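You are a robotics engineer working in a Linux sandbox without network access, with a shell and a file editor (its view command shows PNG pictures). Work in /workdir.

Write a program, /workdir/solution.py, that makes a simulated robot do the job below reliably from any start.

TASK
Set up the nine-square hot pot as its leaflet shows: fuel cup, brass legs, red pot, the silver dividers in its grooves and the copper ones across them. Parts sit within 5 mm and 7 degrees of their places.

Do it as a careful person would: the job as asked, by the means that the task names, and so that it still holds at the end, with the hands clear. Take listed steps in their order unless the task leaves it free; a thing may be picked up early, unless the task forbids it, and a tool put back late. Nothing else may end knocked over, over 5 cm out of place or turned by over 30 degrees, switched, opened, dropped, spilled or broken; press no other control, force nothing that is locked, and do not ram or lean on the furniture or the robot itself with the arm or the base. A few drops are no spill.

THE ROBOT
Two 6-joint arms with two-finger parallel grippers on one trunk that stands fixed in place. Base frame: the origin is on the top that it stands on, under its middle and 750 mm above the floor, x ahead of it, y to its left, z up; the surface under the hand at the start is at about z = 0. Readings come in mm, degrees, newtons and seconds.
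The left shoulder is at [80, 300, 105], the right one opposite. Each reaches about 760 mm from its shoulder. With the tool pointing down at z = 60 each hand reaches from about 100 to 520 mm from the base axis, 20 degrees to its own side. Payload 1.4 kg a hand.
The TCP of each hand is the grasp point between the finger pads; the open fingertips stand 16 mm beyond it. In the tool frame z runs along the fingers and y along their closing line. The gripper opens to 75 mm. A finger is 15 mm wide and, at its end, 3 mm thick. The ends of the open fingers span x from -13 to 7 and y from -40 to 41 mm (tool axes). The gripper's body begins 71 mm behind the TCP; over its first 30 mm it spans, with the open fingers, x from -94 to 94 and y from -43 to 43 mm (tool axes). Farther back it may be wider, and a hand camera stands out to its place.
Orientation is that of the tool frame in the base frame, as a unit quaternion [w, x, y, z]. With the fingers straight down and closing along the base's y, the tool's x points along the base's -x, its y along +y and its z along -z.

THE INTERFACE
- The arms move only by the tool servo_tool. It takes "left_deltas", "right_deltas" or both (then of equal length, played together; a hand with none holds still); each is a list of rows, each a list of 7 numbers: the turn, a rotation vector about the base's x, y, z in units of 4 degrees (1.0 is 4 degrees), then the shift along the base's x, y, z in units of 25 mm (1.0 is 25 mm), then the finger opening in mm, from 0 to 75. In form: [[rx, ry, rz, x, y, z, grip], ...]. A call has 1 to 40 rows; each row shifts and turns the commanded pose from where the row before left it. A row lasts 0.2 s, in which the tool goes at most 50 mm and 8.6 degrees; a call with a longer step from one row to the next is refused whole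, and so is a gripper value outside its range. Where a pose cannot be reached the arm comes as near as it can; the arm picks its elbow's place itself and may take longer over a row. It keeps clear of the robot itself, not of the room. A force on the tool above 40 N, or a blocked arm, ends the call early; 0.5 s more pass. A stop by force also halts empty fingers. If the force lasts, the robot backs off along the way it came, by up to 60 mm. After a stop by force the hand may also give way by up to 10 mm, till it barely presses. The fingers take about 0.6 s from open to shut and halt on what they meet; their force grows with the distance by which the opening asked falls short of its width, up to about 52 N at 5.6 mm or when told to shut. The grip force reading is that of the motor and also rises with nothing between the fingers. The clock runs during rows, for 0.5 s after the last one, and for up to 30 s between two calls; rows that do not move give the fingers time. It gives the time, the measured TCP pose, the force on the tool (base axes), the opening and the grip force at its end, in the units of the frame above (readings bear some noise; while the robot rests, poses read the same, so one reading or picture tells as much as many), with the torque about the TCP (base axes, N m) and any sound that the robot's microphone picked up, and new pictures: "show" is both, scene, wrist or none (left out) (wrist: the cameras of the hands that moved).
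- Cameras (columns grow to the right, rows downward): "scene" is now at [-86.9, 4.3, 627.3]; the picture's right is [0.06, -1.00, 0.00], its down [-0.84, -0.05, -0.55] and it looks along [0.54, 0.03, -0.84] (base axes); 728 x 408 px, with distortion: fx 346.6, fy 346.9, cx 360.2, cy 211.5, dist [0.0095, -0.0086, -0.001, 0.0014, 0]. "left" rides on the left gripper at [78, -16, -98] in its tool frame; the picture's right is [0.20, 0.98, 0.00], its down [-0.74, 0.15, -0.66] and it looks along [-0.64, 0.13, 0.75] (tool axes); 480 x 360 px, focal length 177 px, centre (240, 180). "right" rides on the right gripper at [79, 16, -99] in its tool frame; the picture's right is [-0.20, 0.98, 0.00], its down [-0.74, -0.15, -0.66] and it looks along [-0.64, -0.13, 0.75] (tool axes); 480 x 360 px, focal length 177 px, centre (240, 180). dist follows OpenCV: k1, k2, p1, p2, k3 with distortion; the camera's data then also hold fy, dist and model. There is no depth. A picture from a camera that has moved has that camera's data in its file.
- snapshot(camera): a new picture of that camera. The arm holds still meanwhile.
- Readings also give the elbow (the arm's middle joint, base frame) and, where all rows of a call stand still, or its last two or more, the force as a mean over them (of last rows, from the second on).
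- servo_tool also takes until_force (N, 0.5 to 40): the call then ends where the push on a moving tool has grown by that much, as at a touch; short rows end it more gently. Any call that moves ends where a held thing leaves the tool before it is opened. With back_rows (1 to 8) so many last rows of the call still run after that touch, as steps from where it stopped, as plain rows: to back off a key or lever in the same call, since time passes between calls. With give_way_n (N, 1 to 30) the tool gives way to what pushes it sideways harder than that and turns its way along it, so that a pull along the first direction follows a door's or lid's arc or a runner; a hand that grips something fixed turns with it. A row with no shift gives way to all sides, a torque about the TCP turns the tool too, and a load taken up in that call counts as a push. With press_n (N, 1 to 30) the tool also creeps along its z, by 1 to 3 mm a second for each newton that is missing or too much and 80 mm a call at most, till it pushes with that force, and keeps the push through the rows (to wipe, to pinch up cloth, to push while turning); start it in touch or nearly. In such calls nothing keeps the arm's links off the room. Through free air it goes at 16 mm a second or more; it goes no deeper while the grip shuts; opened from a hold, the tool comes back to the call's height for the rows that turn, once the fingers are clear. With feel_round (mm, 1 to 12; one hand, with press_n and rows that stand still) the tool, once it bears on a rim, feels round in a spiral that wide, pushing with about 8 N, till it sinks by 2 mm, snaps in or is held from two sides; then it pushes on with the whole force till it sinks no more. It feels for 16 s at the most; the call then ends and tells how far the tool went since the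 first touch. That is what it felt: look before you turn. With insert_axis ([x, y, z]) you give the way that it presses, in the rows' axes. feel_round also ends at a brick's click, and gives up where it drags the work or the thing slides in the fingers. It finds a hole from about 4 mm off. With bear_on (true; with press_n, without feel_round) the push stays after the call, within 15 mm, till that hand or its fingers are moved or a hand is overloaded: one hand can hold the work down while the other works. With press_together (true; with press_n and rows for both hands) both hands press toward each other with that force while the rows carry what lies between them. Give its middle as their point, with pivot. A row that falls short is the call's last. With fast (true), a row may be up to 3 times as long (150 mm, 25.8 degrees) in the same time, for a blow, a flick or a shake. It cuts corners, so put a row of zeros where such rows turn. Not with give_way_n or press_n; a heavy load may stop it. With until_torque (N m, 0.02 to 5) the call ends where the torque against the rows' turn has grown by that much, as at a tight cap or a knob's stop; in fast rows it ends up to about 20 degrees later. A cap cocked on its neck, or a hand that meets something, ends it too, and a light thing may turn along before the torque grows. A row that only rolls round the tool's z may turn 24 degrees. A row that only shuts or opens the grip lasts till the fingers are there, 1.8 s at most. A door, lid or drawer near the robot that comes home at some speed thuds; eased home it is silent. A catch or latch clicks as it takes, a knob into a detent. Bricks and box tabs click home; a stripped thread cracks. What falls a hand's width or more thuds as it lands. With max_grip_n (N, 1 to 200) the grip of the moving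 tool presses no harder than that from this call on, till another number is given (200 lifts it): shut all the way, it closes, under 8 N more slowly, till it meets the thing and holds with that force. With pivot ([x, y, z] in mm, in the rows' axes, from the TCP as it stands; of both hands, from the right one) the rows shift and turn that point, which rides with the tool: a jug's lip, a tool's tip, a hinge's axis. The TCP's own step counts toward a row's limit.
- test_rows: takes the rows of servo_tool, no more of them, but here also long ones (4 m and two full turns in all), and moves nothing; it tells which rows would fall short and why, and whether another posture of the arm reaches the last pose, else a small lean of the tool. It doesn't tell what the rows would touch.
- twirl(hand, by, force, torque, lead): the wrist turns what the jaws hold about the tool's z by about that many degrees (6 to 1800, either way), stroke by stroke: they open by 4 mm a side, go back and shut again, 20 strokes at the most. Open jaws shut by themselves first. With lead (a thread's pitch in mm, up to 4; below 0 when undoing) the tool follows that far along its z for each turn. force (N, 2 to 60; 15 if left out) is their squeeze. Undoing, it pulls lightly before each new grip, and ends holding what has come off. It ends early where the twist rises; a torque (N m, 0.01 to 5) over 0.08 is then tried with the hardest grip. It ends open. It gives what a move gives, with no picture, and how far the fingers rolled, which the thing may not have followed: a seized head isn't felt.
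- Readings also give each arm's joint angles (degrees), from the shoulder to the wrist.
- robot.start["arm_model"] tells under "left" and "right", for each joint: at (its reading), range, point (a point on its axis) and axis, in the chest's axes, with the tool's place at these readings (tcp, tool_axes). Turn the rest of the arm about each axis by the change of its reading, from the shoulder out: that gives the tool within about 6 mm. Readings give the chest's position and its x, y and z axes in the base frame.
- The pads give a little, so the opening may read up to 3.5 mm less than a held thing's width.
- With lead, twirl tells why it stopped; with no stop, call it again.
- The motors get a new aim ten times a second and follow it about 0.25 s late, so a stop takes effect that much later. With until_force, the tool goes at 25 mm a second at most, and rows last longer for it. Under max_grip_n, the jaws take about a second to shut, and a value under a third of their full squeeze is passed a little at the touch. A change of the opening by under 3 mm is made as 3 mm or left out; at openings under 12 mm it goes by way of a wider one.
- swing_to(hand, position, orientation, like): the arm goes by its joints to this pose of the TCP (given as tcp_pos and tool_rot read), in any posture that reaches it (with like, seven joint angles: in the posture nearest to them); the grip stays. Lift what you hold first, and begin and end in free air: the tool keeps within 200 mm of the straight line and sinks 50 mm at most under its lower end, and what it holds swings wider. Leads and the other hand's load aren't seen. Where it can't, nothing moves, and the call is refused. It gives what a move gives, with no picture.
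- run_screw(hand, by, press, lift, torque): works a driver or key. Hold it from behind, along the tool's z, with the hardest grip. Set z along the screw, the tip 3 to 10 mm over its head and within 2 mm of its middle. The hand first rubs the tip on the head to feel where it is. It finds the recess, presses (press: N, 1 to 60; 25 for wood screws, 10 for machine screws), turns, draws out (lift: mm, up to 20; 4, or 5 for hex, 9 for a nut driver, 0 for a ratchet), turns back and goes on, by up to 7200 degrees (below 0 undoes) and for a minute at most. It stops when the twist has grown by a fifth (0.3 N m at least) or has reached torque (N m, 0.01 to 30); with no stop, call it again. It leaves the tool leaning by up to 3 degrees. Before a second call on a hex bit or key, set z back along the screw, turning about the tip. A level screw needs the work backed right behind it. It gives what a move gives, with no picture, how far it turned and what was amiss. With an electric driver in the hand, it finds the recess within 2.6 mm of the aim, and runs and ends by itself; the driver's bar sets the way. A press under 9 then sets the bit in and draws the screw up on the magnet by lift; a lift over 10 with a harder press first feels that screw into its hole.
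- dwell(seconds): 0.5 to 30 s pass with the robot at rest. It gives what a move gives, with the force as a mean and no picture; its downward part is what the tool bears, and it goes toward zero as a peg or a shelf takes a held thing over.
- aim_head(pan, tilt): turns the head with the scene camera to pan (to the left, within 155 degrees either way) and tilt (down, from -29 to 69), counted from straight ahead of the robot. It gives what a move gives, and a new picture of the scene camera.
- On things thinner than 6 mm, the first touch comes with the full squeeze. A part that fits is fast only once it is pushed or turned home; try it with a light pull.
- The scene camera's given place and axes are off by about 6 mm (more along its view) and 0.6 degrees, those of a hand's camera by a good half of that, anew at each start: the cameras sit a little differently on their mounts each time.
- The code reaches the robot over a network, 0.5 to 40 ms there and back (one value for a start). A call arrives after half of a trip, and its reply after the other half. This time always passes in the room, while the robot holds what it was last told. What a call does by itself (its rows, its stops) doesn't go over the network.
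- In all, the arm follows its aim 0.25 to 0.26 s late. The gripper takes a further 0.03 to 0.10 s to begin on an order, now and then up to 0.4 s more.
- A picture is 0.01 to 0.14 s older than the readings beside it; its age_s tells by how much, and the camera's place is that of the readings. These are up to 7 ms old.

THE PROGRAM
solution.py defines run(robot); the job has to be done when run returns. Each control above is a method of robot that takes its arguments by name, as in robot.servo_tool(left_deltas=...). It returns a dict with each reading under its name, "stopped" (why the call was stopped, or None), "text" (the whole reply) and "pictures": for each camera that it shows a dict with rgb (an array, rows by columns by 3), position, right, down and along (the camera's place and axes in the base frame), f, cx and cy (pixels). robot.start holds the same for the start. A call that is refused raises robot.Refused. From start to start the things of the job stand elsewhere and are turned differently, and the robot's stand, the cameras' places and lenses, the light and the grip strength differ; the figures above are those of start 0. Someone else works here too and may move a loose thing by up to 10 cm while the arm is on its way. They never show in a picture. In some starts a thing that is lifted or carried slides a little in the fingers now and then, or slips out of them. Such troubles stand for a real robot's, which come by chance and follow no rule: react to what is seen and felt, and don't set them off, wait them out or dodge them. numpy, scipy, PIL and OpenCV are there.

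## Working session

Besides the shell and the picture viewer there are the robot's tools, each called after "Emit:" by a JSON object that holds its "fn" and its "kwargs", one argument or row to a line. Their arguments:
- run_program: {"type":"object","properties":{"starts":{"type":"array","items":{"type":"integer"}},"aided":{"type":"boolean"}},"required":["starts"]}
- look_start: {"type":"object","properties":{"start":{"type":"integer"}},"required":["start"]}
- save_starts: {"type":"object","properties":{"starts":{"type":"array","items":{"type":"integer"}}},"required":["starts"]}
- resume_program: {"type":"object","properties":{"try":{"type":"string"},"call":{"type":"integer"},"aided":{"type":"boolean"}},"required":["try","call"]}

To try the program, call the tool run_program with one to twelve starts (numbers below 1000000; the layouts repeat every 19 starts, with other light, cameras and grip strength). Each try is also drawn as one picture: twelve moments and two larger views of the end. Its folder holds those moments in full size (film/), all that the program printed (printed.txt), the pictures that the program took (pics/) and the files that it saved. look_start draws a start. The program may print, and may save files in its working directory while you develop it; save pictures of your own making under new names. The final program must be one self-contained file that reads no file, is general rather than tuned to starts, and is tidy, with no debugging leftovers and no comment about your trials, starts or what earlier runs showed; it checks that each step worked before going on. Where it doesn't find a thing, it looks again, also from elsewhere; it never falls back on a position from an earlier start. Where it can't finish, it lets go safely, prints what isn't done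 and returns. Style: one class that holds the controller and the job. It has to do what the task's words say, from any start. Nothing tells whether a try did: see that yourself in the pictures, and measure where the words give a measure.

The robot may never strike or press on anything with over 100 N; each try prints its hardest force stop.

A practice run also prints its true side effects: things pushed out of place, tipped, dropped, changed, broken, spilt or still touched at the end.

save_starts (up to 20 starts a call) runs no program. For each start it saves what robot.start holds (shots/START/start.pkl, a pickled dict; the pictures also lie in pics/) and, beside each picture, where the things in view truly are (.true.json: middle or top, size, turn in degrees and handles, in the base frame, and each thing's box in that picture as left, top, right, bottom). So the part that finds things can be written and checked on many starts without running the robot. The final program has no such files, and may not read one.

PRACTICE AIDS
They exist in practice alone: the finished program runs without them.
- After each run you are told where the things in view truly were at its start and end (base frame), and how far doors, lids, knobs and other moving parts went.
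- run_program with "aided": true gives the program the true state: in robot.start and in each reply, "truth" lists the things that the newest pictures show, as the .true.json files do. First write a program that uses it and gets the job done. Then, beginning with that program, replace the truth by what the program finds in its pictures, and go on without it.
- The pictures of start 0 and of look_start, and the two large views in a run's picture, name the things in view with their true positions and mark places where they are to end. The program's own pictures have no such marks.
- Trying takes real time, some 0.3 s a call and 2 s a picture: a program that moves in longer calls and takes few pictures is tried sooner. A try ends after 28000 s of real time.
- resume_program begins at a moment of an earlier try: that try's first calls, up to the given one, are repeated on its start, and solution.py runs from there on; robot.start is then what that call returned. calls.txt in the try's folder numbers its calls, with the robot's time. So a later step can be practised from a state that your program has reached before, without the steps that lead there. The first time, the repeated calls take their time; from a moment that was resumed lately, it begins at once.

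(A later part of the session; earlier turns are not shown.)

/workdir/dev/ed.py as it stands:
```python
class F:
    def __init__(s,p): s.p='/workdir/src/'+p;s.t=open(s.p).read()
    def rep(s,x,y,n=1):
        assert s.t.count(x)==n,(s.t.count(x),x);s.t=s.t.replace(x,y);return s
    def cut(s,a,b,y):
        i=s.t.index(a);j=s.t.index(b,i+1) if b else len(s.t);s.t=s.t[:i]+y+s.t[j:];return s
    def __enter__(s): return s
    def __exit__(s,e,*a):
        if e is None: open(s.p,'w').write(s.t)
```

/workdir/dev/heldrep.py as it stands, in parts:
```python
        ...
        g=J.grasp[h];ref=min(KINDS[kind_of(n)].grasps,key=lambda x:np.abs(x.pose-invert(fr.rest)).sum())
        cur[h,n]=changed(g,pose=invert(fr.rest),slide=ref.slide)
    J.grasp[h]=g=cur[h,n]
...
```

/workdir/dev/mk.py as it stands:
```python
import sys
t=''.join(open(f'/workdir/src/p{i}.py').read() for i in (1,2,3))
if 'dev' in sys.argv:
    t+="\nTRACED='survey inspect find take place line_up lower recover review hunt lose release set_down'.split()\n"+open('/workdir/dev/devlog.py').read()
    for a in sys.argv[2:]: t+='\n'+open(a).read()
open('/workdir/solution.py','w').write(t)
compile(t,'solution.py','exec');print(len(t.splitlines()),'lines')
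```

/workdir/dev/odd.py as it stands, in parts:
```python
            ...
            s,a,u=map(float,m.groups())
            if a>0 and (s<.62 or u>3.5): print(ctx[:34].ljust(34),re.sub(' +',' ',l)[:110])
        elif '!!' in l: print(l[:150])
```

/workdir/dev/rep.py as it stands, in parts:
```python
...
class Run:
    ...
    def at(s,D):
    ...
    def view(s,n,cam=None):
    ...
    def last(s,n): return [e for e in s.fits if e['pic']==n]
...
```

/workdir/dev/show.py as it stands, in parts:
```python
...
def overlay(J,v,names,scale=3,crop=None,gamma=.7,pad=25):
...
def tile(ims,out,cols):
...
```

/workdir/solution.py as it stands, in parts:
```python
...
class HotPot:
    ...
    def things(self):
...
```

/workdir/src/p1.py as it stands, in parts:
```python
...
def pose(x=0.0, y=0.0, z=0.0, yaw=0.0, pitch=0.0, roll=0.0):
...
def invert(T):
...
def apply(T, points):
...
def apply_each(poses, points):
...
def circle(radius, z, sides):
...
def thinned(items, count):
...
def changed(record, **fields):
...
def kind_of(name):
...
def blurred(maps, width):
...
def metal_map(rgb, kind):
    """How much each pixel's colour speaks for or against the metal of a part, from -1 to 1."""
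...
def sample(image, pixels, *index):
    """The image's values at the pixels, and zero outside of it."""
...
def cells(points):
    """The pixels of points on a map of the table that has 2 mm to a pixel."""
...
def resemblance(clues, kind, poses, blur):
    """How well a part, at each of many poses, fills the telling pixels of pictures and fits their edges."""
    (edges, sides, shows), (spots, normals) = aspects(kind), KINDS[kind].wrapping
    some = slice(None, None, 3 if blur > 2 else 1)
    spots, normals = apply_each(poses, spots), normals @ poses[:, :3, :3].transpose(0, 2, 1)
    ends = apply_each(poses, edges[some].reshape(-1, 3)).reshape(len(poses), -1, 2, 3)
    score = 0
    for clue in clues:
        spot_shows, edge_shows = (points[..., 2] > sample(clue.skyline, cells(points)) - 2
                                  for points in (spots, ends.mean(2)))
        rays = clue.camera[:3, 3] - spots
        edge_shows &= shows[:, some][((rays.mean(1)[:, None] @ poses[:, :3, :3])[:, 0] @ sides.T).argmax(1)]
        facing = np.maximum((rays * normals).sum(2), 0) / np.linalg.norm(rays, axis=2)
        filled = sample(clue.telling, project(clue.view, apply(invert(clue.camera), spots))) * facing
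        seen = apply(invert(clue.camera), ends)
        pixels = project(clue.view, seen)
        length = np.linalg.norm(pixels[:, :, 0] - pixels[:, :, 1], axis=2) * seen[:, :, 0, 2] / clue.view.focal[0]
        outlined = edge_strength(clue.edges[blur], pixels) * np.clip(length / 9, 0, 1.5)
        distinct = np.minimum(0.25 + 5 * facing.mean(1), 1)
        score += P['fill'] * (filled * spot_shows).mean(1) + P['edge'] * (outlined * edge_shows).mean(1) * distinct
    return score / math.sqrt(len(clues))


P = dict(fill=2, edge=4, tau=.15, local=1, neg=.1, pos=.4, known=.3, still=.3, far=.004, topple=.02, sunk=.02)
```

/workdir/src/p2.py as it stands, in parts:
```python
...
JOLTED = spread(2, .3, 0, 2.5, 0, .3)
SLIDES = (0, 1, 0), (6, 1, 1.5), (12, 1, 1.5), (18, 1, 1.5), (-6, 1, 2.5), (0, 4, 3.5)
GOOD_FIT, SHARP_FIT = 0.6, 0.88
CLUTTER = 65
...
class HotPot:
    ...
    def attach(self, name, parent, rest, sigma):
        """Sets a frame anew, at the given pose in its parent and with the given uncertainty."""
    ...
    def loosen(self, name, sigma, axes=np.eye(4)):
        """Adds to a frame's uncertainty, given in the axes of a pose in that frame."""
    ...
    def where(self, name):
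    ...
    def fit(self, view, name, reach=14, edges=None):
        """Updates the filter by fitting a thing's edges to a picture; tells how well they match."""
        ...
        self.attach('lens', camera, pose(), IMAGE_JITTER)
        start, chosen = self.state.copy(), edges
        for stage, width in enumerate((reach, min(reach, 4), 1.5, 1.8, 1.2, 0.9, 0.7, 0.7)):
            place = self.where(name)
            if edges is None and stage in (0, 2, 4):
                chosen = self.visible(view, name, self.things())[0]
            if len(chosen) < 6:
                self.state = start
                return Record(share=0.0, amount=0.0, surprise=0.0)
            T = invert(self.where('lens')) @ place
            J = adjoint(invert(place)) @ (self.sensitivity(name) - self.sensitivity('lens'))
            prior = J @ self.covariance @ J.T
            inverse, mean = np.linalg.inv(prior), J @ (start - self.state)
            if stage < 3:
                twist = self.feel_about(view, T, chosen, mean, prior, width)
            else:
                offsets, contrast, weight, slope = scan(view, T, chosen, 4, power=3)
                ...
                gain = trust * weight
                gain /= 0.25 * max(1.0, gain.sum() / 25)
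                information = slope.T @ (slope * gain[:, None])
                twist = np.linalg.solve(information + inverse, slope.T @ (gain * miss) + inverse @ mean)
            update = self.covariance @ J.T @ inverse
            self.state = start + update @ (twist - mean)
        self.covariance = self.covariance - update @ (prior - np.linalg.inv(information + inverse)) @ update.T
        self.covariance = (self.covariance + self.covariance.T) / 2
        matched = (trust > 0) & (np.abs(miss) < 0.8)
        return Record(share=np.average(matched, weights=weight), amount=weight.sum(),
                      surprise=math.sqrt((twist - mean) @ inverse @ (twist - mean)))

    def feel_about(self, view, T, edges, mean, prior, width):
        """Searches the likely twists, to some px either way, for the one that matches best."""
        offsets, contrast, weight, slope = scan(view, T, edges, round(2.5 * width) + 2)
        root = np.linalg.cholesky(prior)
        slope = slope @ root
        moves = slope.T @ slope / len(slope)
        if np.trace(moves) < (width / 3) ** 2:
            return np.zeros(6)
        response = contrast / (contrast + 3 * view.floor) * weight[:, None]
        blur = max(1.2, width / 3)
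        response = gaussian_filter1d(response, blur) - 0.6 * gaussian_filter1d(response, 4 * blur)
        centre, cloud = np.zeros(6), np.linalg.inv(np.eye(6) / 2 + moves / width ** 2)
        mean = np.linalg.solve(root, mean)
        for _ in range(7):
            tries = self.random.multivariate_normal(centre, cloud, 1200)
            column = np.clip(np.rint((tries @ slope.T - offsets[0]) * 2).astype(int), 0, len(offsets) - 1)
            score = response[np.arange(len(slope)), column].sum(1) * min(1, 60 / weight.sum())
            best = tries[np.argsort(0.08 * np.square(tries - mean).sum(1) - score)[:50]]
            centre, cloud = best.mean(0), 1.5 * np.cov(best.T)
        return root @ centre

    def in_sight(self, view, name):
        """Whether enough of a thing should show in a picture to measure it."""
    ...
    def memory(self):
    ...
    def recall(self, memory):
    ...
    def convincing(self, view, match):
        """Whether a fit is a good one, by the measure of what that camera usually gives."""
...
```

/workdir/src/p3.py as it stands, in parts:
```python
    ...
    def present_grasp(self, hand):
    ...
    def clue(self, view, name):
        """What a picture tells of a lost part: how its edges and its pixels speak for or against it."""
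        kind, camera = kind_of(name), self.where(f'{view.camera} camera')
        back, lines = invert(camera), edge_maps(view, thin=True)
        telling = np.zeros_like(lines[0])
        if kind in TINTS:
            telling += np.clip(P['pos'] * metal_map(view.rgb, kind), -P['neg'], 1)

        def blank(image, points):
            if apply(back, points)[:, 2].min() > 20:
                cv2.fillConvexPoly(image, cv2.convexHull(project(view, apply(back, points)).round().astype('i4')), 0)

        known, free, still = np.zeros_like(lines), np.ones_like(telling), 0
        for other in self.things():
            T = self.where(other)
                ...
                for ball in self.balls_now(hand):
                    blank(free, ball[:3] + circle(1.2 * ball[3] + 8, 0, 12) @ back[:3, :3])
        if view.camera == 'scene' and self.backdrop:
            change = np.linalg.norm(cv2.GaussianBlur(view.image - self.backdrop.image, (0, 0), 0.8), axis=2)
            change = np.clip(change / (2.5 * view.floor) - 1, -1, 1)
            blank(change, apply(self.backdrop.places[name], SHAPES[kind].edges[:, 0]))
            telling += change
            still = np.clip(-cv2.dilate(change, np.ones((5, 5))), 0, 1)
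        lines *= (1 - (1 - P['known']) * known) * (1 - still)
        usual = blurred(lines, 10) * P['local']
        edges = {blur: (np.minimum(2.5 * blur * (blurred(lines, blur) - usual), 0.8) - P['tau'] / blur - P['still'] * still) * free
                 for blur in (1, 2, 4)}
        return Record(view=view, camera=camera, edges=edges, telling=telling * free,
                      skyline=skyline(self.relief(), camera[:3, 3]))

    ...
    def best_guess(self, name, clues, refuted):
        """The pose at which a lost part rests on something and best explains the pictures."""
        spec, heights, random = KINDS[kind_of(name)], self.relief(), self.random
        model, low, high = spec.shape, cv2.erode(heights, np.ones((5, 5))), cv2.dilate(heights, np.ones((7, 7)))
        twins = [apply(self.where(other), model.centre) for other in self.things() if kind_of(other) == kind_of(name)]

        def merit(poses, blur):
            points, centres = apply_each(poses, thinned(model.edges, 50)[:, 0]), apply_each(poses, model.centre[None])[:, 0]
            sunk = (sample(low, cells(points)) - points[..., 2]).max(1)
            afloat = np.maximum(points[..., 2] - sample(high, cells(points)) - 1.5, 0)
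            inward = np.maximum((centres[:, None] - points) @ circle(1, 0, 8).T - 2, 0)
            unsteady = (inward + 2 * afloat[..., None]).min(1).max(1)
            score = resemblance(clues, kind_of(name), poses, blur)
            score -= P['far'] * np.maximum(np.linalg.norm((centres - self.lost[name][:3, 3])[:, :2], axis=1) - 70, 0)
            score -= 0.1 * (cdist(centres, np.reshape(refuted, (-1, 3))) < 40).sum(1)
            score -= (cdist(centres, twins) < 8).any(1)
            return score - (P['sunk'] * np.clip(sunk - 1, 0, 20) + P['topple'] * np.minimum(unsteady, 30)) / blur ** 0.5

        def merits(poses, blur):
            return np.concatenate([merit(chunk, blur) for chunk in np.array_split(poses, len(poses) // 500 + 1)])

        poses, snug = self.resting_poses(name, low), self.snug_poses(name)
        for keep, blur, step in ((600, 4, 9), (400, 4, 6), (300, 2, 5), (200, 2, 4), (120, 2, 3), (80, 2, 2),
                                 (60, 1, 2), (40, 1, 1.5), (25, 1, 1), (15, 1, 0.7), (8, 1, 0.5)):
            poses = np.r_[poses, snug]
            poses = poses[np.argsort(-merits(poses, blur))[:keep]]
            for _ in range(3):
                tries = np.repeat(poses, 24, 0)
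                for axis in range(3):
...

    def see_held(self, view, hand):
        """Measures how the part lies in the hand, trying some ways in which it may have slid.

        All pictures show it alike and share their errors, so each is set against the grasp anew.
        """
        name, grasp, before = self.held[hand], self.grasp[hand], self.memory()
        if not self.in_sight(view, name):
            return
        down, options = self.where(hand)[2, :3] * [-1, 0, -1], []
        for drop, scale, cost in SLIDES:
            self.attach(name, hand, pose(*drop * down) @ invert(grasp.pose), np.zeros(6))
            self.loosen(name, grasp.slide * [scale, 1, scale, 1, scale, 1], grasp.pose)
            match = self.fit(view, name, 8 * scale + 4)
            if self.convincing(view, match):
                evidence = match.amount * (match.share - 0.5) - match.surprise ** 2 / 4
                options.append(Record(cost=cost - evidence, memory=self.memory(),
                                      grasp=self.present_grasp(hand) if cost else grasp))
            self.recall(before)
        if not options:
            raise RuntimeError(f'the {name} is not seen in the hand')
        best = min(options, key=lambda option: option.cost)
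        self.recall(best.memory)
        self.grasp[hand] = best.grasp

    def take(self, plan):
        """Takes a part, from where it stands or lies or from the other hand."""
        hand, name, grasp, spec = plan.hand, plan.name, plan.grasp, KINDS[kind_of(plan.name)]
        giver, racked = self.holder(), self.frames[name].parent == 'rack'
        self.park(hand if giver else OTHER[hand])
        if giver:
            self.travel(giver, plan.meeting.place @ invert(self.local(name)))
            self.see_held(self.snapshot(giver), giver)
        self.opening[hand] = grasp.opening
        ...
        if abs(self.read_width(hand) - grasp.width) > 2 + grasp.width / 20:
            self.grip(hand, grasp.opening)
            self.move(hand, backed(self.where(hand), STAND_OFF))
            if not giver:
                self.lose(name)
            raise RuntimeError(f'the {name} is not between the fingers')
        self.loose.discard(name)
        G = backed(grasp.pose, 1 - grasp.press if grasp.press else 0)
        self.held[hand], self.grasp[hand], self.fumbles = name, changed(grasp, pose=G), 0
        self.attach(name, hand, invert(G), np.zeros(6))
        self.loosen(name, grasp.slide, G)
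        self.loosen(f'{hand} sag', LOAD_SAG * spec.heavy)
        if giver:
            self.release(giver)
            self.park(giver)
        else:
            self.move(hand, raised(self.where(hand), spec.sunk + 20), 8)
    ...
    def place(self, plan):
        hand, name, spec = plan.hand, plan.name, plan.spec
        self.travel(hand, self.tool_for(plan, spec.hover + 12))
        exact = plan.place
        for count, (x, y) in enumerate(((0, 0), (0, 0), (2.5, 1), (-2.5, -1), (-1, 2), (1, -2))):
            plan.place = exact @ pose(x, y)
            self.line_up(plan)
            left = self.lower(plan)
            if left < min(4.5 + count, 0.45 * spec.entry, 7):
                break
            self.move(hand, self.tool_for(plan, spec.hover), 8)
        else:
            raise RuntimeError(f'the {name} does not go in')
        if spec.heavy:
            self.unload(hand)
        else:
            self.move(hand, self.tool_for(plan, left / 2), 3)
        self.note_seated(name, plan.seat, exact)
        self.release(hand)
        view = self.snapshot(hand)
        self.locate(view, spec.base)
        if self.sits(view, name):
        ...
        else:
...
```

```bash
cd /workdir; grep -A16 '^#24[0-9].*take' runs/010_start11/trace.txt | cut -c1-140; grep -A22 '^#32[0-9].*take' runs/013_start23/trace.txt | cut -c1-140; cat dev/show.py; python - <<'E'
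import sys; sys.path.insert(0,'/workdir/dev')
from rep import *
ims=[]
for d,n in (('010_start11',256),('010_start11',258),('013_start23',334),('013_start23',339)):
    R=Run(d);E=R.last(n);J=R.at(E[-1]['after']);ims.append(overlay(J,R.view(n),[E[0]['name']],2,None))
tile(ims,'/workdir/dev/a.png',2)
E
```

```text
#242 t=422 take <silver 1 left>
     #246 l silver 1  share 0.74 amount 45.50 surprise 2.24 moved [ 6.2 -0.8 -6.5] [-3.1  1.4 -2.9]
     #246 l silver 1  share 0.74 amount 44.80 surprise 0.28 moved [ 0.1  0.1 -0.1] [ 0.1 -0.   0.1]
     #249 l silver 1  share 0.65 amount 40.42 surprise 1.58 moved [-0.9  1.8  1.6] [ 0.1 -0.1  0.2]
     #249 l silver 1  share 0.67 amount 40.05 surprise 0.86 moved [-0.3  0.7  0.6] [-0.  0. -0.]
#252 t=442 release right
     #256 l silver 1  share 0.73 amount 23.80 surprise 3.71 moved [-5.   2.4  7.5] [-0.1 -0.6 -0.5]
#256 t=452 place <silver 1 left>
#257 t=458 line_up <silver 1 left>
     #258 l silver 1  share 0.74 amount 20.54 surprise 3.58 moved [10.5 -2.4  3.3] [-0.3 -0.8 -0.1]
     #258 l pot       share 0.81 amount 162.01 surprise 1.94 moved [-0. -0.  0.] [-0.  -0.   0.3]
     #261 l silver 1  share 0.78 amount 20.24 surprise 1.17 moved [-0.8  0.  -1.9] [ 0.3  2.2 -0. ]
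     #261 l pot       share 0.75 amount 152.35 surprise 1.69 moved [ 0. -0.  0.] [0.  0.  0.1]
     #264 l silver 1  share 0.86 amount 20.26 surprise 0.89 moved [-0.2 -0.   0.4] [-0.1 -0.2 -0. ]
     #264 l pot       share 0.80 amount 158.78 surprise 1.54 moved [-0.  0. -0.] [-0. -0.  0.]
#264 t=463 lower <silver 1 left>
#276 t=482 release left
#321 t=557 take <copper 1 right>
     #323 r rack      share 0.88 amount 450.90 surprise 1.11 moved [ 0. -0.  0.] [0.  0.  0.2]
     #323 r copper 1  share 0.82 amount 41.78 surprise 1.10 moved [0.1 1.  0. ] [-0.   0.3  0.1]
     #327 r rack      share 0.89 amount 402.68 surprise 1.26 moved [-0.  -0.2  0. ] [ 0. -0. -0.]
     #327 r copper 1  share 0.87 amount 40.31 surprise 0.60 moved [ 0.  -0.1  0. ] [-0.  -0.1  0. ]
     #334 r copper 1  share 0.74 amount 37.93 surprise 4.54 moved [-1.  -3.7  0.5] [-1.1  0.9 -0.6]
     #334 r copper 1  share 0.38 amount 36.07 surprise 4.55 moved [  0.7  34.8 -18.8] [ 8.3  0.1 -0.2]
     #334 r copper 1  share 0.52 amount 37.33 surprise 5.26 moved [-0.3 17.2 -0. ] [-1.2  1.  -0.5]
     #334 r copper 1  share 0.77 amount 37.94 surprise 4.59 moved [-1.1 -3.7  0.5] [-1.1  0.9 -0.6]
#334 t=580 place <copper 1 right>
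#335 t=586 line_up <copper 1 right>
     #336 r copper 1  share 0.66 amount 37.99 surprise 3.30 moved [ 0.4  0.7 -0.5] [ 0.3 -0.2 -0. ]
     #336 r copper 1  share 0.81 amount 36.27 surprise 1.54 moved [-0.3 -2.1  5.3] [ 0.6 -0.1  0.1]
     #336 r pot       share 0.91 amount 126.87 surprise 1.77 moved [ 0.1 -0.   0. ] [ 0. -0.  0.]
     #339 r copper 1  share 0.84 amount 35.37 surprise 0.61 moved [-0.  -0.2  0.6] [ 0.4 -0.1  0.1]
     #339 r pot       share 0.88 amount 124.27 surprise 1.06 moved [ 0. -0. -0.] [ 0. -0.  0.]
#339 t=588 lower <copper 1 right>
#350 t=609 line_up <copper 1 right>
     #351 r copper 1  share 0.85 amount 35.33 surprise 0.59 moved [-0.  -0.2 -0.5] [-0.4  0.   0. ]
     #351 r pot       share 0.91 amount 122.25 surprise 1.02 moved [ 0. -0. -0.] [0. 0. 0.]
     #355 r copper 1  share 0.93 amount 35.28 surprise 0.30 moved [ 0.   0.2 -0.1] [-0.2  0.   0. ]
     #355 r pot       share 0.91 amount 125.30 surprise 2.66 moved [ 0. -0. -0.] [ 0.  0. -0.]
#355 t=613 lower <copper 1 right>
# drawing helpers for the solution's views; exec after the solution
def overlay(J,v,names,scale=3,crop=None,gamma=.7,pad=25):
    im=(255*(v.rgb/255.)**gamma).astype('uint8');im=cv2.resize(im,None,fx=scale,fy=scale,interpolation=cv2.INTER_CUBIC);ov=im.copy();allU=[]
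    for name in names:
        E=J.visible(v,name,J.things())[0] if isinstance(name,str) else name[1]
        if not isinstance(name,str): name=name[0]
        if not len(E): continue
        T=invert(J.where(v.camera+' camera'))@J.where(name);U=project(v,apply(T,E));allU.append(U.reshape(-1,2))
        o,c,w,_=scan(v,T,E,4);m,t=nearest_edges(o,c,v.floor,.7);ok=(t>0)&(abs(m)<.8)
        for (a,b),k in zip(U,ok):
            a,b=a*.8+b*.2,a*.2+b*.8
            cv2.line(ov,tuple(int(x) for x in ((a+.5)*scale-.5)*8),tuple(int(x) for x in ((b+.5)*scale-.5)*8),(0,255,0) if k else (255,0,255),1,cv2.LINE_AA,3)
    im=cv2.addWeighted(im,.25,ov,.75,0)
    if crop=='auto':
        if not allU: return im
        U=np.concatenate(allU);crop=[*np.maximum(U.min(0)-pad,0).astype(int),*(U.max(0)+pad).astype(int)]
    if crop: im=im[crop[1]*scale:crop[3]*scale,crop[0]*scale:crop[2]*scale]
    return im
def tile(ims,out,cols):
    w=max(m.shape[1] for m in ims);h=max(m.shape[0] for m in ims)
    W=np.zeros((h*((len(ims)+cols-1)//cols),w*cols,3),'uint8')
    for i,m in enumerate(ims): W[(i//cols)*h:(i//cols)*h+m.shape[0],(i%cols)*w:(i%cols)*w+m.shape[1]]=m
    cv2.imwrite(out,W[...,::-1])
```

View /workdir/dev/a.png

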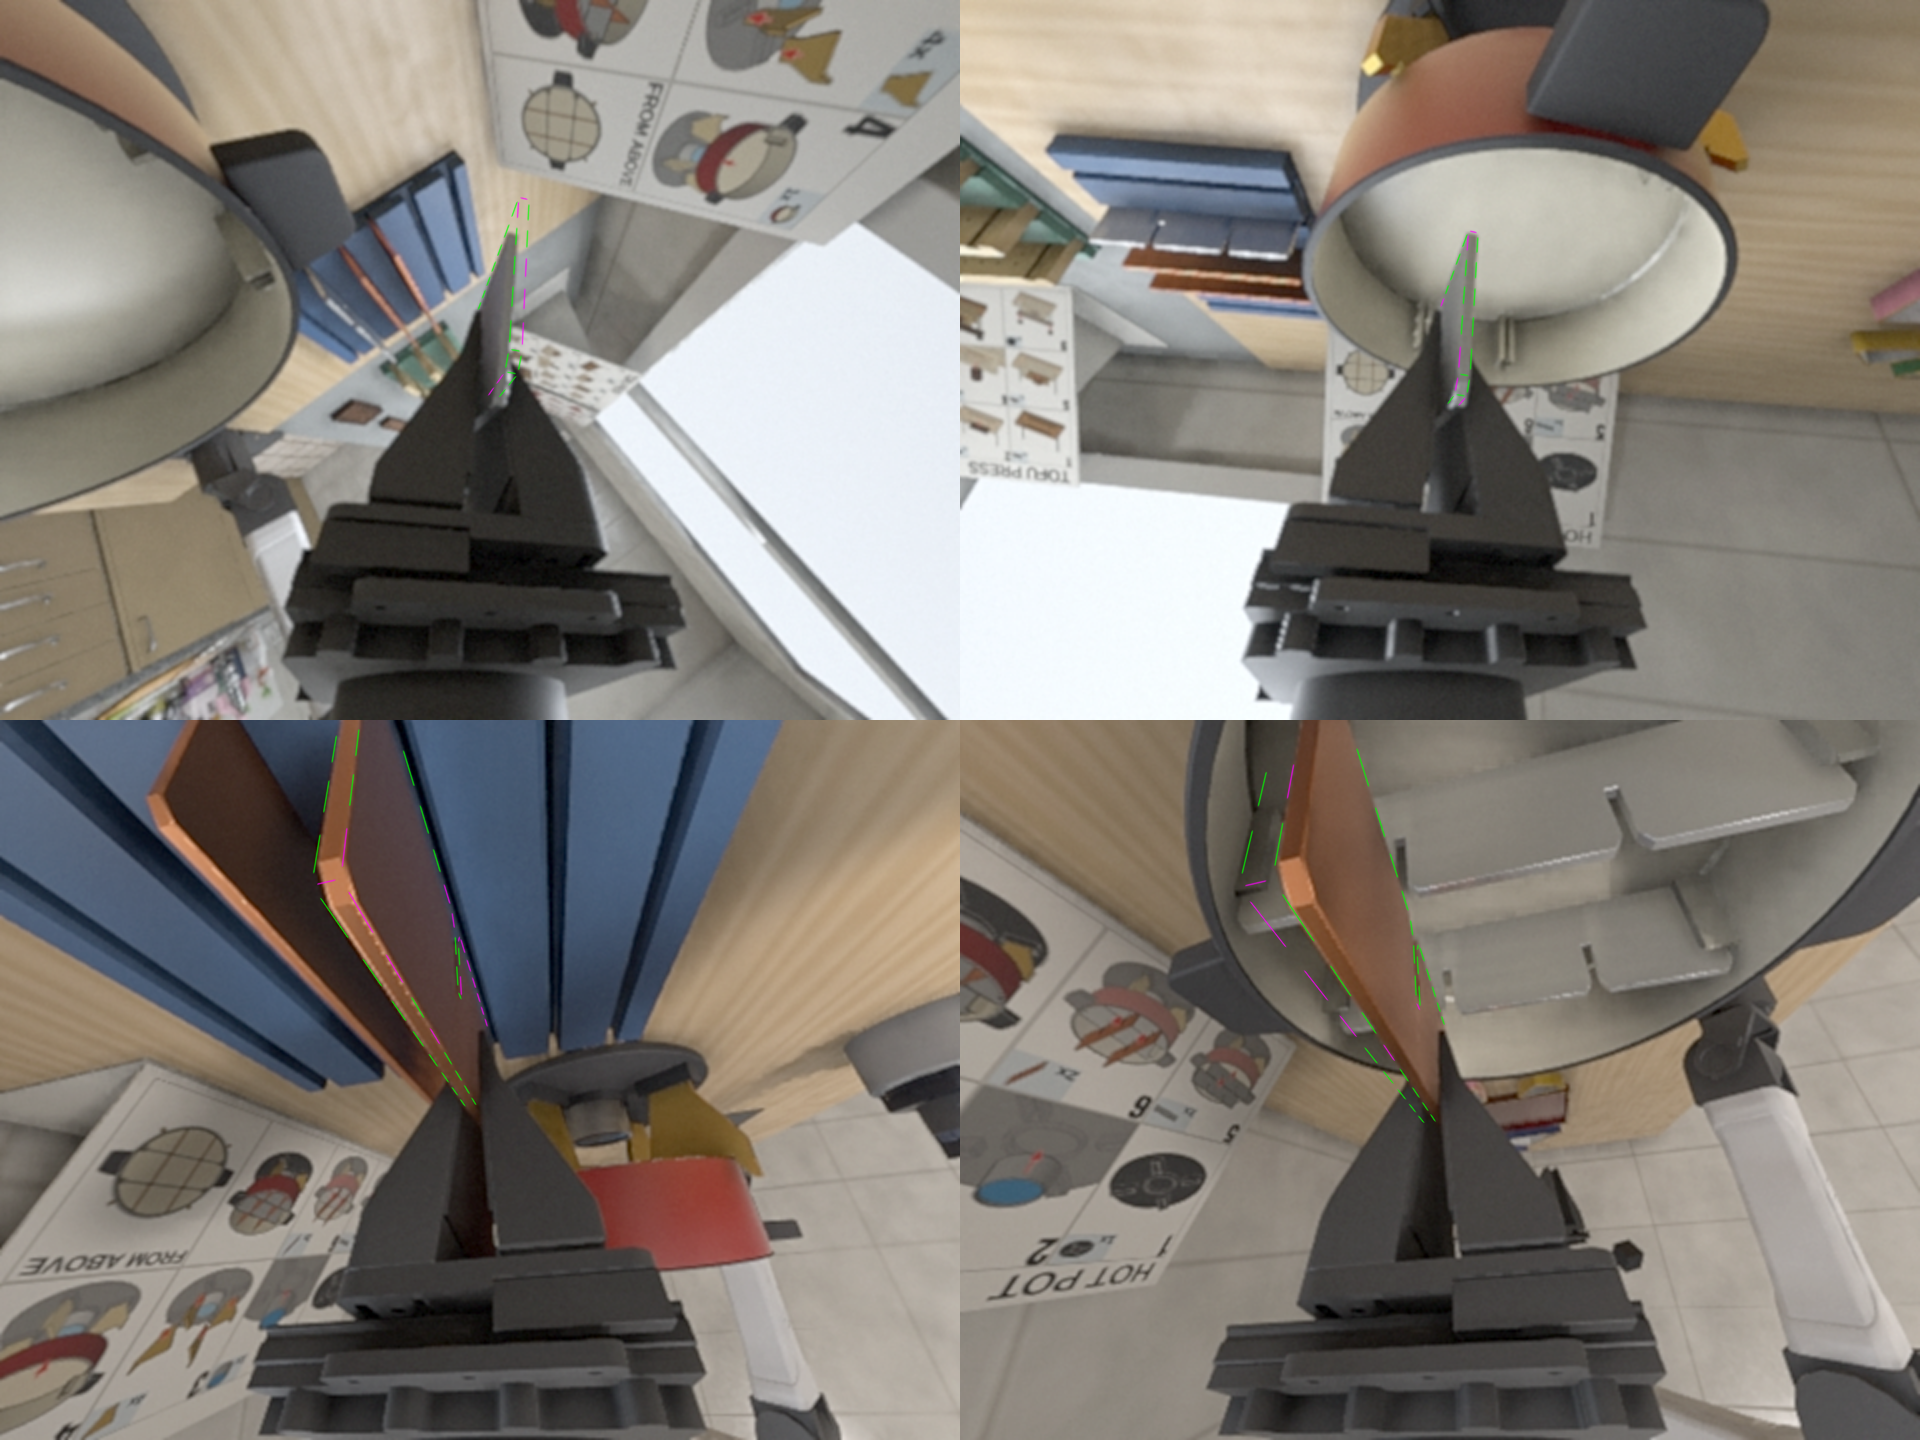

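```bash
cd /workdir; cat > dev/hypmetric.py <<'E'
import pickle,numpy as np,itertools
np.set_printoptions(precision=1,suppress=True,linewidth=170)
res=pickle.load(open('dev/hyp1.pkl','rb'))+pickle.load(open('dev/hyp2.pkl','rb'))
TRUE={('010_start15','leg 3'):(130,150,20),('/010_start4','copper 1'):(339,360,21),('012_start24','leg 1'):(77,90,10),('012_start24','leg 4'):(169,171,20),('012_start26','leg 3'):(105,120,12),('012_start26','silver 1'):(224,240,13),('012_start28','leg 3'):(164,190,14),('013_start34','leg 2'):(97,110,10),('012_start20','silver 1'):(275,285,7),('012_start26','copper 2'):(360,370,7)}
SKIP={('013_start21','leg 3'),('013_start21','leg 4'),('012_start21','leg 2'),('013_start21','leg 2'),('010_start11','silver 1'),('/010_start4','leg 4')}
def ev(f,label):
    fp=[];tp=[]
    for r in res:
        k=r['run'],r['name'];H=r['H']
        if k in SKIP or r['name'] in('pot','cup') or H[0] is None: continue
        H=[h for h in H if h];t=TRUE.get(k);d=r['down']/np.linalg.norm(r['down'])
        t=t[2] if t and t[0]<=r['pic']<=t[1] else 0
        if t==0:
            W=[f(h)-f(H[0]) for h in H[1:] if np.linalg.norm(h['at']-H[0]['at'])>4]
            if W: fp.append(max(W))
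        elif abs(H[0]['at']@d-t)>4:
            W=[f(h)-f(H[0]) for h in H[1:] if abs(h['at']@d-t)<4]
            if W: tp.append(max(W))
    fp=np.sort(fp)[::-1];tp=np.sort(tp)
    print(label,'FP',fp[:7],len(fp),'TP',tp)
for u in (.1,.25,.4):
  for key,b in (('share',.5),('share',.3),('q',.3),('q',.1),('tr',.3),('tr',.1)):
    ev(lambda h:h['amount']*(h[key]-b)-u*h['surprise']**2,f'{key} {b} {u}')
  ev(lambda h:h['amount']*(h['share']+h['q']+h['tr']-1.)/3-u*h['surprise']**2,f'all {u}')
E
python dev/hypmetric.py
```

```text
share 0.5 0.1 FP [2.  1.7 1.5 1.3 1.3 1.2 1. ] 551 TP [0.6 0.6 2.  2.5 2.7 3.2 3.9 5.3 5.8 5.8 8.6]
share 0.3 0.1 FP [2.4 2.4 1.6 1.4 1.1 1.1 1.1] 551 TP [0.2 0.3 1.7 2.3 2.5 2.8 3.5 5.3 5.5 5.6 8.2]
q 0.3 0.1 FP [8.  5.9 5.4 5.3 4.5 3.7 3.5] 551 TP [ 1.2  3.8  4.3  4.3  4.8  5.7  6.   7.7  8.5 11.3 11.4]
q 0.1 0.1 FP [8.8 6.2 6.1 5.3 4.7 4.3 3.6] 551 TP [ 0.8  3.3  4.   4.   4.4  5.4  5.6  8.1  8.2 10.9 11. ]
tr 0.3 0.1 FP [ 2.2  0.3 -0.1 -0.1 -0.2 -0.2 -0.3] 551 TP [2.1 2.7 2.9 3.1 4.3 5.  5.4 5.6 6.2 7.7 8. ]
tr 0.1 0.1 FP [ 3.   0.4  0.1 -0.  -0.1 -0.2 -0.2] 551 TP [1.8 2.3 2.5 2.8 4.1 4.7 4.9 5.2 6.5 7.4 7.6]
all 0.1 FP [4.1 0.8 0.8 0.8 0.8 0.6 0.6] 551 TP [1.2 2.3 3.1 3.2 4.1 4.3 5.5 5.9 6.5 8.3 9.3]
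share 0.5 0.25 FP [1.7 1.5 0.9 0.9 0.9 0.8 0.5] 551 TP [ 1.4  1.9  3.1  3.4  4.1  4.3  6.7  6.9  7.3  8.3 11.4]
share 0.3 0.25 FP [2.2 1.6 1.6 1.1 0.7 0.7 0.5] 551 TP [ 1.1  1.4  2.8  3.1  3.8  3.9  6.5  6.9  7.   8.  11. ]
q 0.3 0.25 FP [7.2 7.  6.7 6.5 5.3 5.2 3.8] 551 TP [ 2.2  5.1  5.7  5.9  6.   6.5  8.1  9.2 11.6 13.9 14. ]
q 0.1 0.25 FP [8.  7.2 7.  7.  5.5 5.3 4.1] 551 TP [ 1.9  4.6  5.4  5.5  5.7  6.2  7.6  9.5 11.2 13.5 13.6]
tr 0.3 0.25 FP [ 1.4  0.8  0.6  0.3  0.1 -0.1 -0.2] 551 TP [ 3.2  4.1  4.5  4.6  5.1  6.1  7.5  7.6  8.6 10.2 10.8]
tr 0.1 0.25 FP [ 2.2  1.5  0.7  0.4  0.3  0.1 -0.3] 551 TP [ 2.9  3.6  4.2  4.3  4.9  5.8  7.   7.9  8.2  9.8 10.3]
all 0.25 FP [3.3 1.9 1.6 1.4 1.2 0.6 0.4] 551 TP [ 2.2  3.6  4.5  4.9  4.9  5.4  7.6  7.9  9.  10.7 12. ]
share 0.5 0.4 FP [1.6 1.5 0.6 0.6 0.5 0.3 0. ] 551 TP [ 2.5  3.3  3.9  4.8  5.4  5.8  8.2  9.4 10.  10.8 14.1]
share 0.3 0.4 FP [2.  1.7 0.8 0.7 0.4 0.3 0.3] 551 TP [ 2.2  2.8  3.6  4.5  5.   5.5  8.5  8.9  9.6 10.4 13.7]
q 0.3 0.4 FP [8.7 7.6 7.5 6.8 6.4 6.  5.5] 551 TP [ 3.3  6.5  7.   7.1  7.3  7.8 10.2 10.6 14.6 16.4 16.8]
q 0.1 0.4 FP [8.7 8.2 7.8 7.2 7.  6.2 5.7] 551 TP [ 3.   6.   6.6  6.8  7.   7.4  9.7 10.9 14.3 16.  16.4]
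tr 0.3 0.4 FP [2.3 2.  1.9 1.6 0.9 0.6 0.6] 551 TP [ 4.3  5.4  5.9  5.9  6.3  7.2  9.1  9.5 11.7 12.7 13.5]
tr 0.1 0.4 FP [2.5 2.4 2.  1.8 1.4 1.2 0.7] 551 TP [ 4.   4.9  5.6  5.7  6.   6.9  9.1  9.4 11.3 12.3 13.1]
all 0.4 FP [3.  2.9 2.9 2.5 2.4 1.9 0.9] 551 TP [ 3.3  5.   5.7  5.9  6.5  6.6  9.3  9.7 12.  13.2 14.7]
```

```bash
cd /workdir; python - <<'E'
import sys; sys.path.insert(0,'dev')
from ed import F
with F('p2.py') as f:
    f.rep("SLIDES = (0, 1, 0), (6, 1, 1.5), (12, 1, 1.5), (18, 1, 1.5), (-6, 1, 2.5), (0, 4, 3.5)\n","")
    f.rep("Record(share=0.0, amount=0.0, surprise=0.0)","Record(share=0.0, surprise=0.0, evidence=0.0)")
    f.cut("        matched = (trust > 0)","    def feel_about(",'''        matched = (trust > 0) & (np.abs(miss) < 0.8)
        surprise = math.sqrt((twist - mean) @ inverse @ (twist - mean))
        return Record(share=np.average(matched, weights=weight), surprise=surprise,
                      evidence=weight @ (trust - 0.3) - 0.2 * surprise ** 2)

''')
with F('p3.py') as f:
    f.cut('    def see_held(', '    def take(', '''    def see_held(self, view, hand):
        """Measures how the part lies in the hand: as before, slid down, or shifted in any way.

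        All pictures show it alike and share their errors, so they are not added up.
        """
        name, grasp, before = self.held[hand], self.grasp[hand], self.memory()
        if not self.in_sight(view, name):
            return
        up, options = self.where(hand)[2, :3] * [1, 0, 1], []
        guesses = [(grasp.pose, 1, 0), (grasp.pose, 4, 4)]
        guesses += [(grasp.first @ pose(*drop * up), 1, 1.8) for drop in range(0, 25, 6)]
        for G, scale, cost in guesses:
            self.attach(name, hand, invert(G), np.zeros(6))
            self.loosen(name, grasp.slide * [scale, 1, scale, 1, scale, 1], G)
            match = self.fit(view, name, 8 * scale + 4)
            if self.convincing(view, match):
                options.append(Record(cost=cost - match.evidence, memory=self.memory(),
                                      grasp=self.present_grasp(hand) if cost else grasp))
            self.recall(before)
        if not options:
            raise RuntimeError(f'the {name} is not seen in the hand')
        best = min(options, key=lambda option: option.cost)
        self.recall(best.memory)
        self.grasp[hand] = best.grasp

''')
    f.rep("changed(grasp, pose=G), 0","changed(grasp, pose=G, first=G), 0")
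E
sed -i 's/cur\[h,n\]=changed(g,pose=invert(fr.rest),/cur[h,n]=changed(g,first=invert(fr.rest),pose=invert(fr.rest),/' dev/heldrep.py
(python dev/heldrep.py runs/010_start{15,4,11} runs/012* > dev/o1.txt &  python dev/heldrep.py runs/013* > dev/o2.txt; wait) 2>&1 | tail; cat dev/o1.txt dev/o2.txt | sed 's/ [a-z][a-z0-9]:-\?[0-2]\/-\?[0-2]([01])//g' | grep -v '^ *$'
```

```text
010_start15 0.47s 130 leg 3 [ -0.   0. -20.]; 208 pot [ 1. -0. -0.]
/010_start4 0.47s 200 pot [ 1. -1. -1.]; 339 copper 1 [  0.   0. -22.]
       l4:1/3(1) pt:-3/-3(0)
010_start11 0.46s 256 silver 1 [-6.  6. 10.]; 261 silver 1 [12. -3. -2.]
       s2:-1/-3(0) c1:3/-2(3)
012_start19 0.50s 
       pt:-3/-3(1) s2:-2/-3(1)
012_start20 0.50s 275 silver 1 [-1.  0. -7.]
       c2:-2/-3(0)
012_start21 0.43s 
       l2:1/4(1) l3:2/1(2)
012_start22 0.51s 
012_start23 0.46s 
       l2:2/3(0)
012_start24 0.47s 77 leg 1 [-2. -2. -8.]; 169 leg 4 [ -0.  -0. -24.]; 230 pot [ 2. -2. -2.]
       l1:2/3(0)
012_start25 0.48s 
012_start26 0.48s 105 leg 3 [  1.  -1. -12.]; 224 silver 1 [ -0.   1. -13.]; 368 copper 2 [ 0.  0. -7.]
012_start27 0.47s 
       s2:-1/-3(0)
012_start28 0.47s 164 leg 3 [ -0.   0. -14.]
       l4:1/3(1) l3:3/2(1) l3:3/2(1)
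013_start21 0.42s 462 leg 3 [-1. -1. -8.]; 660 leg 3 [ -0.  -0. -17.]
       l2:2/3(1) l3:6/5(1) l3:6/4(2) l3:6/4(2) l3:16/14(2) l3:7/4(2) l3:7/4(2) l3:16/13(2) l3:7/4(2) l3:7/4(2) l3:15/12(2) l3:7/4(2) l3:16/13(2) l3:19/16(2) l3:7/4(2) l3:7/4(2) l3:7/4(2) l3:16/13(2) l3:8/4(2) l3:19/16(2) l3:16/12(2) l3:19/16(2) l3:8/4(2) l3:8/4(2) l3:8/4(2) l3:16/13(2) l3:18/14(2) l3:18/14(2) l3:20/16(2) l3:8/5(2) l3:8/5(2) l3:9/5(2) l3:9/5(2) l3:8/5(2) l3:9/5(2) l3:21/22(1) l3:10/1(5) l3:10/1(5) l3:10/1(5) l3:10/1(5) l3:10/1(5) l3:10/0(5) l4:5/2(0) l4:3/1(1) l4:5
013_start23 0.52s 
       c1:3/-3(6) c1:2/-3(5) c2:3/-2(1) c2:3/-3(1) c2:2/-4(1)
013_start29 0.53s 
       s2:-2/-2(2)
013_start30 0.51s 
       l4:15/16(0) s2:-2/-3(2)
013_start31 0.48s 221 pot [ -3.   4. -11.]
       c2:-4/-1(0) c1:-4/-1(0)
013_start32 0.53s 
013_start33 0.50s 205 pot [ 0. -1. -1.]
013_start34 0.49s 97 leg 2 [ -0.  -0. -11.]; 135 leg 1 [ 0. -1. -5.]
013_start35 0.47s 
       s2:-1/-3(1)
013_start36 0.49s 
       pt:-3/-3(0)
013_start37 0.46s 198 pot [ 2. -1. -1.]
```

```bash
cd /workdir; python - <<'E'
import sys; sys.path.insert(0,'dev')
from ed import F
with F('p1.py') as f:
    f.rep("score += P['fill'] * (filled * spot_shows).mean(1) + P['edge'] * (outlined","score += 2 * (filled * spot_shows).mean(1) + 4 * (outlined")
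    f.cut("\n\nP = dict(",None,"\n\n")
with F('p3.py') as f:
    f.rep("np.clip(P['pos'] * metal_map(view.rgb, kind), -P['neg'], 1)","np.maximum(0.4 * metal_map(view.rgb, kind), -0.1)")
    f.cut("        lines *= (1 - (1 - P['known'])","        return Record(view=view, camera=camera, edges",'''        lines *= (1 - 0.7 * known) * (1 - still)
        usual, edges = blurred(lines, 10), {}
        for blur in (1, 2, 4):
            unusual = np.minimum(2.5 * blur * (blurred(lines, blur) - usual), 0.8)
            edges[blur] = (unusual - 0.15 / blur - 0.3 * still) * free
''')
    f.cut("        twins = [apply(","        def merits(",'''        twins = [apply(self.where(other), model.centre) for other in self.things()
                 if kind_of(other) == kind_of(name)]

        def merit(poses, blur):
            points = apply_each(poses, thinned(model.edges, 50)[:, 0])
            centres = apply_each(poses, model.centre[None])[:, 0]
            sunk = (sample(low, cells(points)) - points[..., 2]).max(1)
            afloat = np.maximum(points[..., 2] - sample(high, cells(points)) - 1.5, 0)
            inward = np.maximum((centres[:, None] - points) @ circle(1, 0, 8).T - 2, 0)
            unsteady = (inward + 2 * afloat[..., None]).min(1).max(1)
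            far = np.linalg.norm((centres - self.lost[name][:3, 3])[:, :2], axis=1)
            score = resemblance(clues, kind_of(name), poses, blur) - 0.004 * np.maximum(far - 70, 0)
            score -= 0.1 * (cdist(centres, np.reshape(refuted, (-1, 3))) < 40).sum(1)
            score -= (cdist(centres, twins) < 8).any(1)
            return score - 0.02 * (np.clip(sunk - 1, 0, 20) + np.minimum(unsteady, 30)) / blur ** 0.5

''')
    f.rep("if left < min(4.5 + count, 0.45 * spec.entry, 7):","if left < min(5 + 1.5 * count, 0.6 * spec.entry):")
E
tail -c 200 src/p1.py | cat -A | tail -5; python dev/mk.py; grep -n "P\[" solution.py; awk 'length>116{print FILENAME": "FNR": "length}' src/p*.py; python -m pyflakes solution.py; python -m pycodestyle --max-line-length=120 solution.py | head; sed -i 's/if a>0 and /if /; s/share (\[\\d.\]+) amount (\[\\d.\]+) surprise (\[\\d.\]+)/share ([\\d.]+) surprise ([\\d.]+) evidence ([-\\d.]+)/; s/s,a,u=/s,u,a=/' dev/odd.py; cat dev/odd.py
```

```text
     distinct = np.minimum(0.25 + 5 * facing.mean(1), 1)$
        score += 2 * (filled * spot_shows).mean(1) + 4 * (outlined * edge_shows).mean(1) * distinct$
    return score / math.sqrt(len(clues))$
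$
$
1836 lines
src/p1.py: 545: 117
src/p1.py: 629: 117
src/p3.py: 156: 120
src/p3.py: 477: 117
import sys,re,glob
# prints the fits that were poor or surprising
for d in sys.argv[1:]:
    print('==',d);ctx=''
    for l in open(d+'/trace.txt'):
        l=l.rstrip()
        if l.startswith('#'): ctx=l
        m=re.search(r'share ([\d.]+) surprise ([\d.]+) evidence ([-\d.]+)',l)
        if m:
            s,u,a=map(float,m.groups())
            if (s<.62 or u>3.5): print(ctx[:34].ljust(34),re.sub(' +',' ',l)[:110])
        elif '!!' in l: print(l[:150])
python3.13: No module named pyflakes
python3.13: No module named pycodestyle
```

```bash
cd /workdir; python dev/mk.py dev; df -h /workdir | tail -1; du -sh runs
```

```text
1974 lines
/dev/vda        252G  7.0G   75G   9% /
5.5G	runs
```

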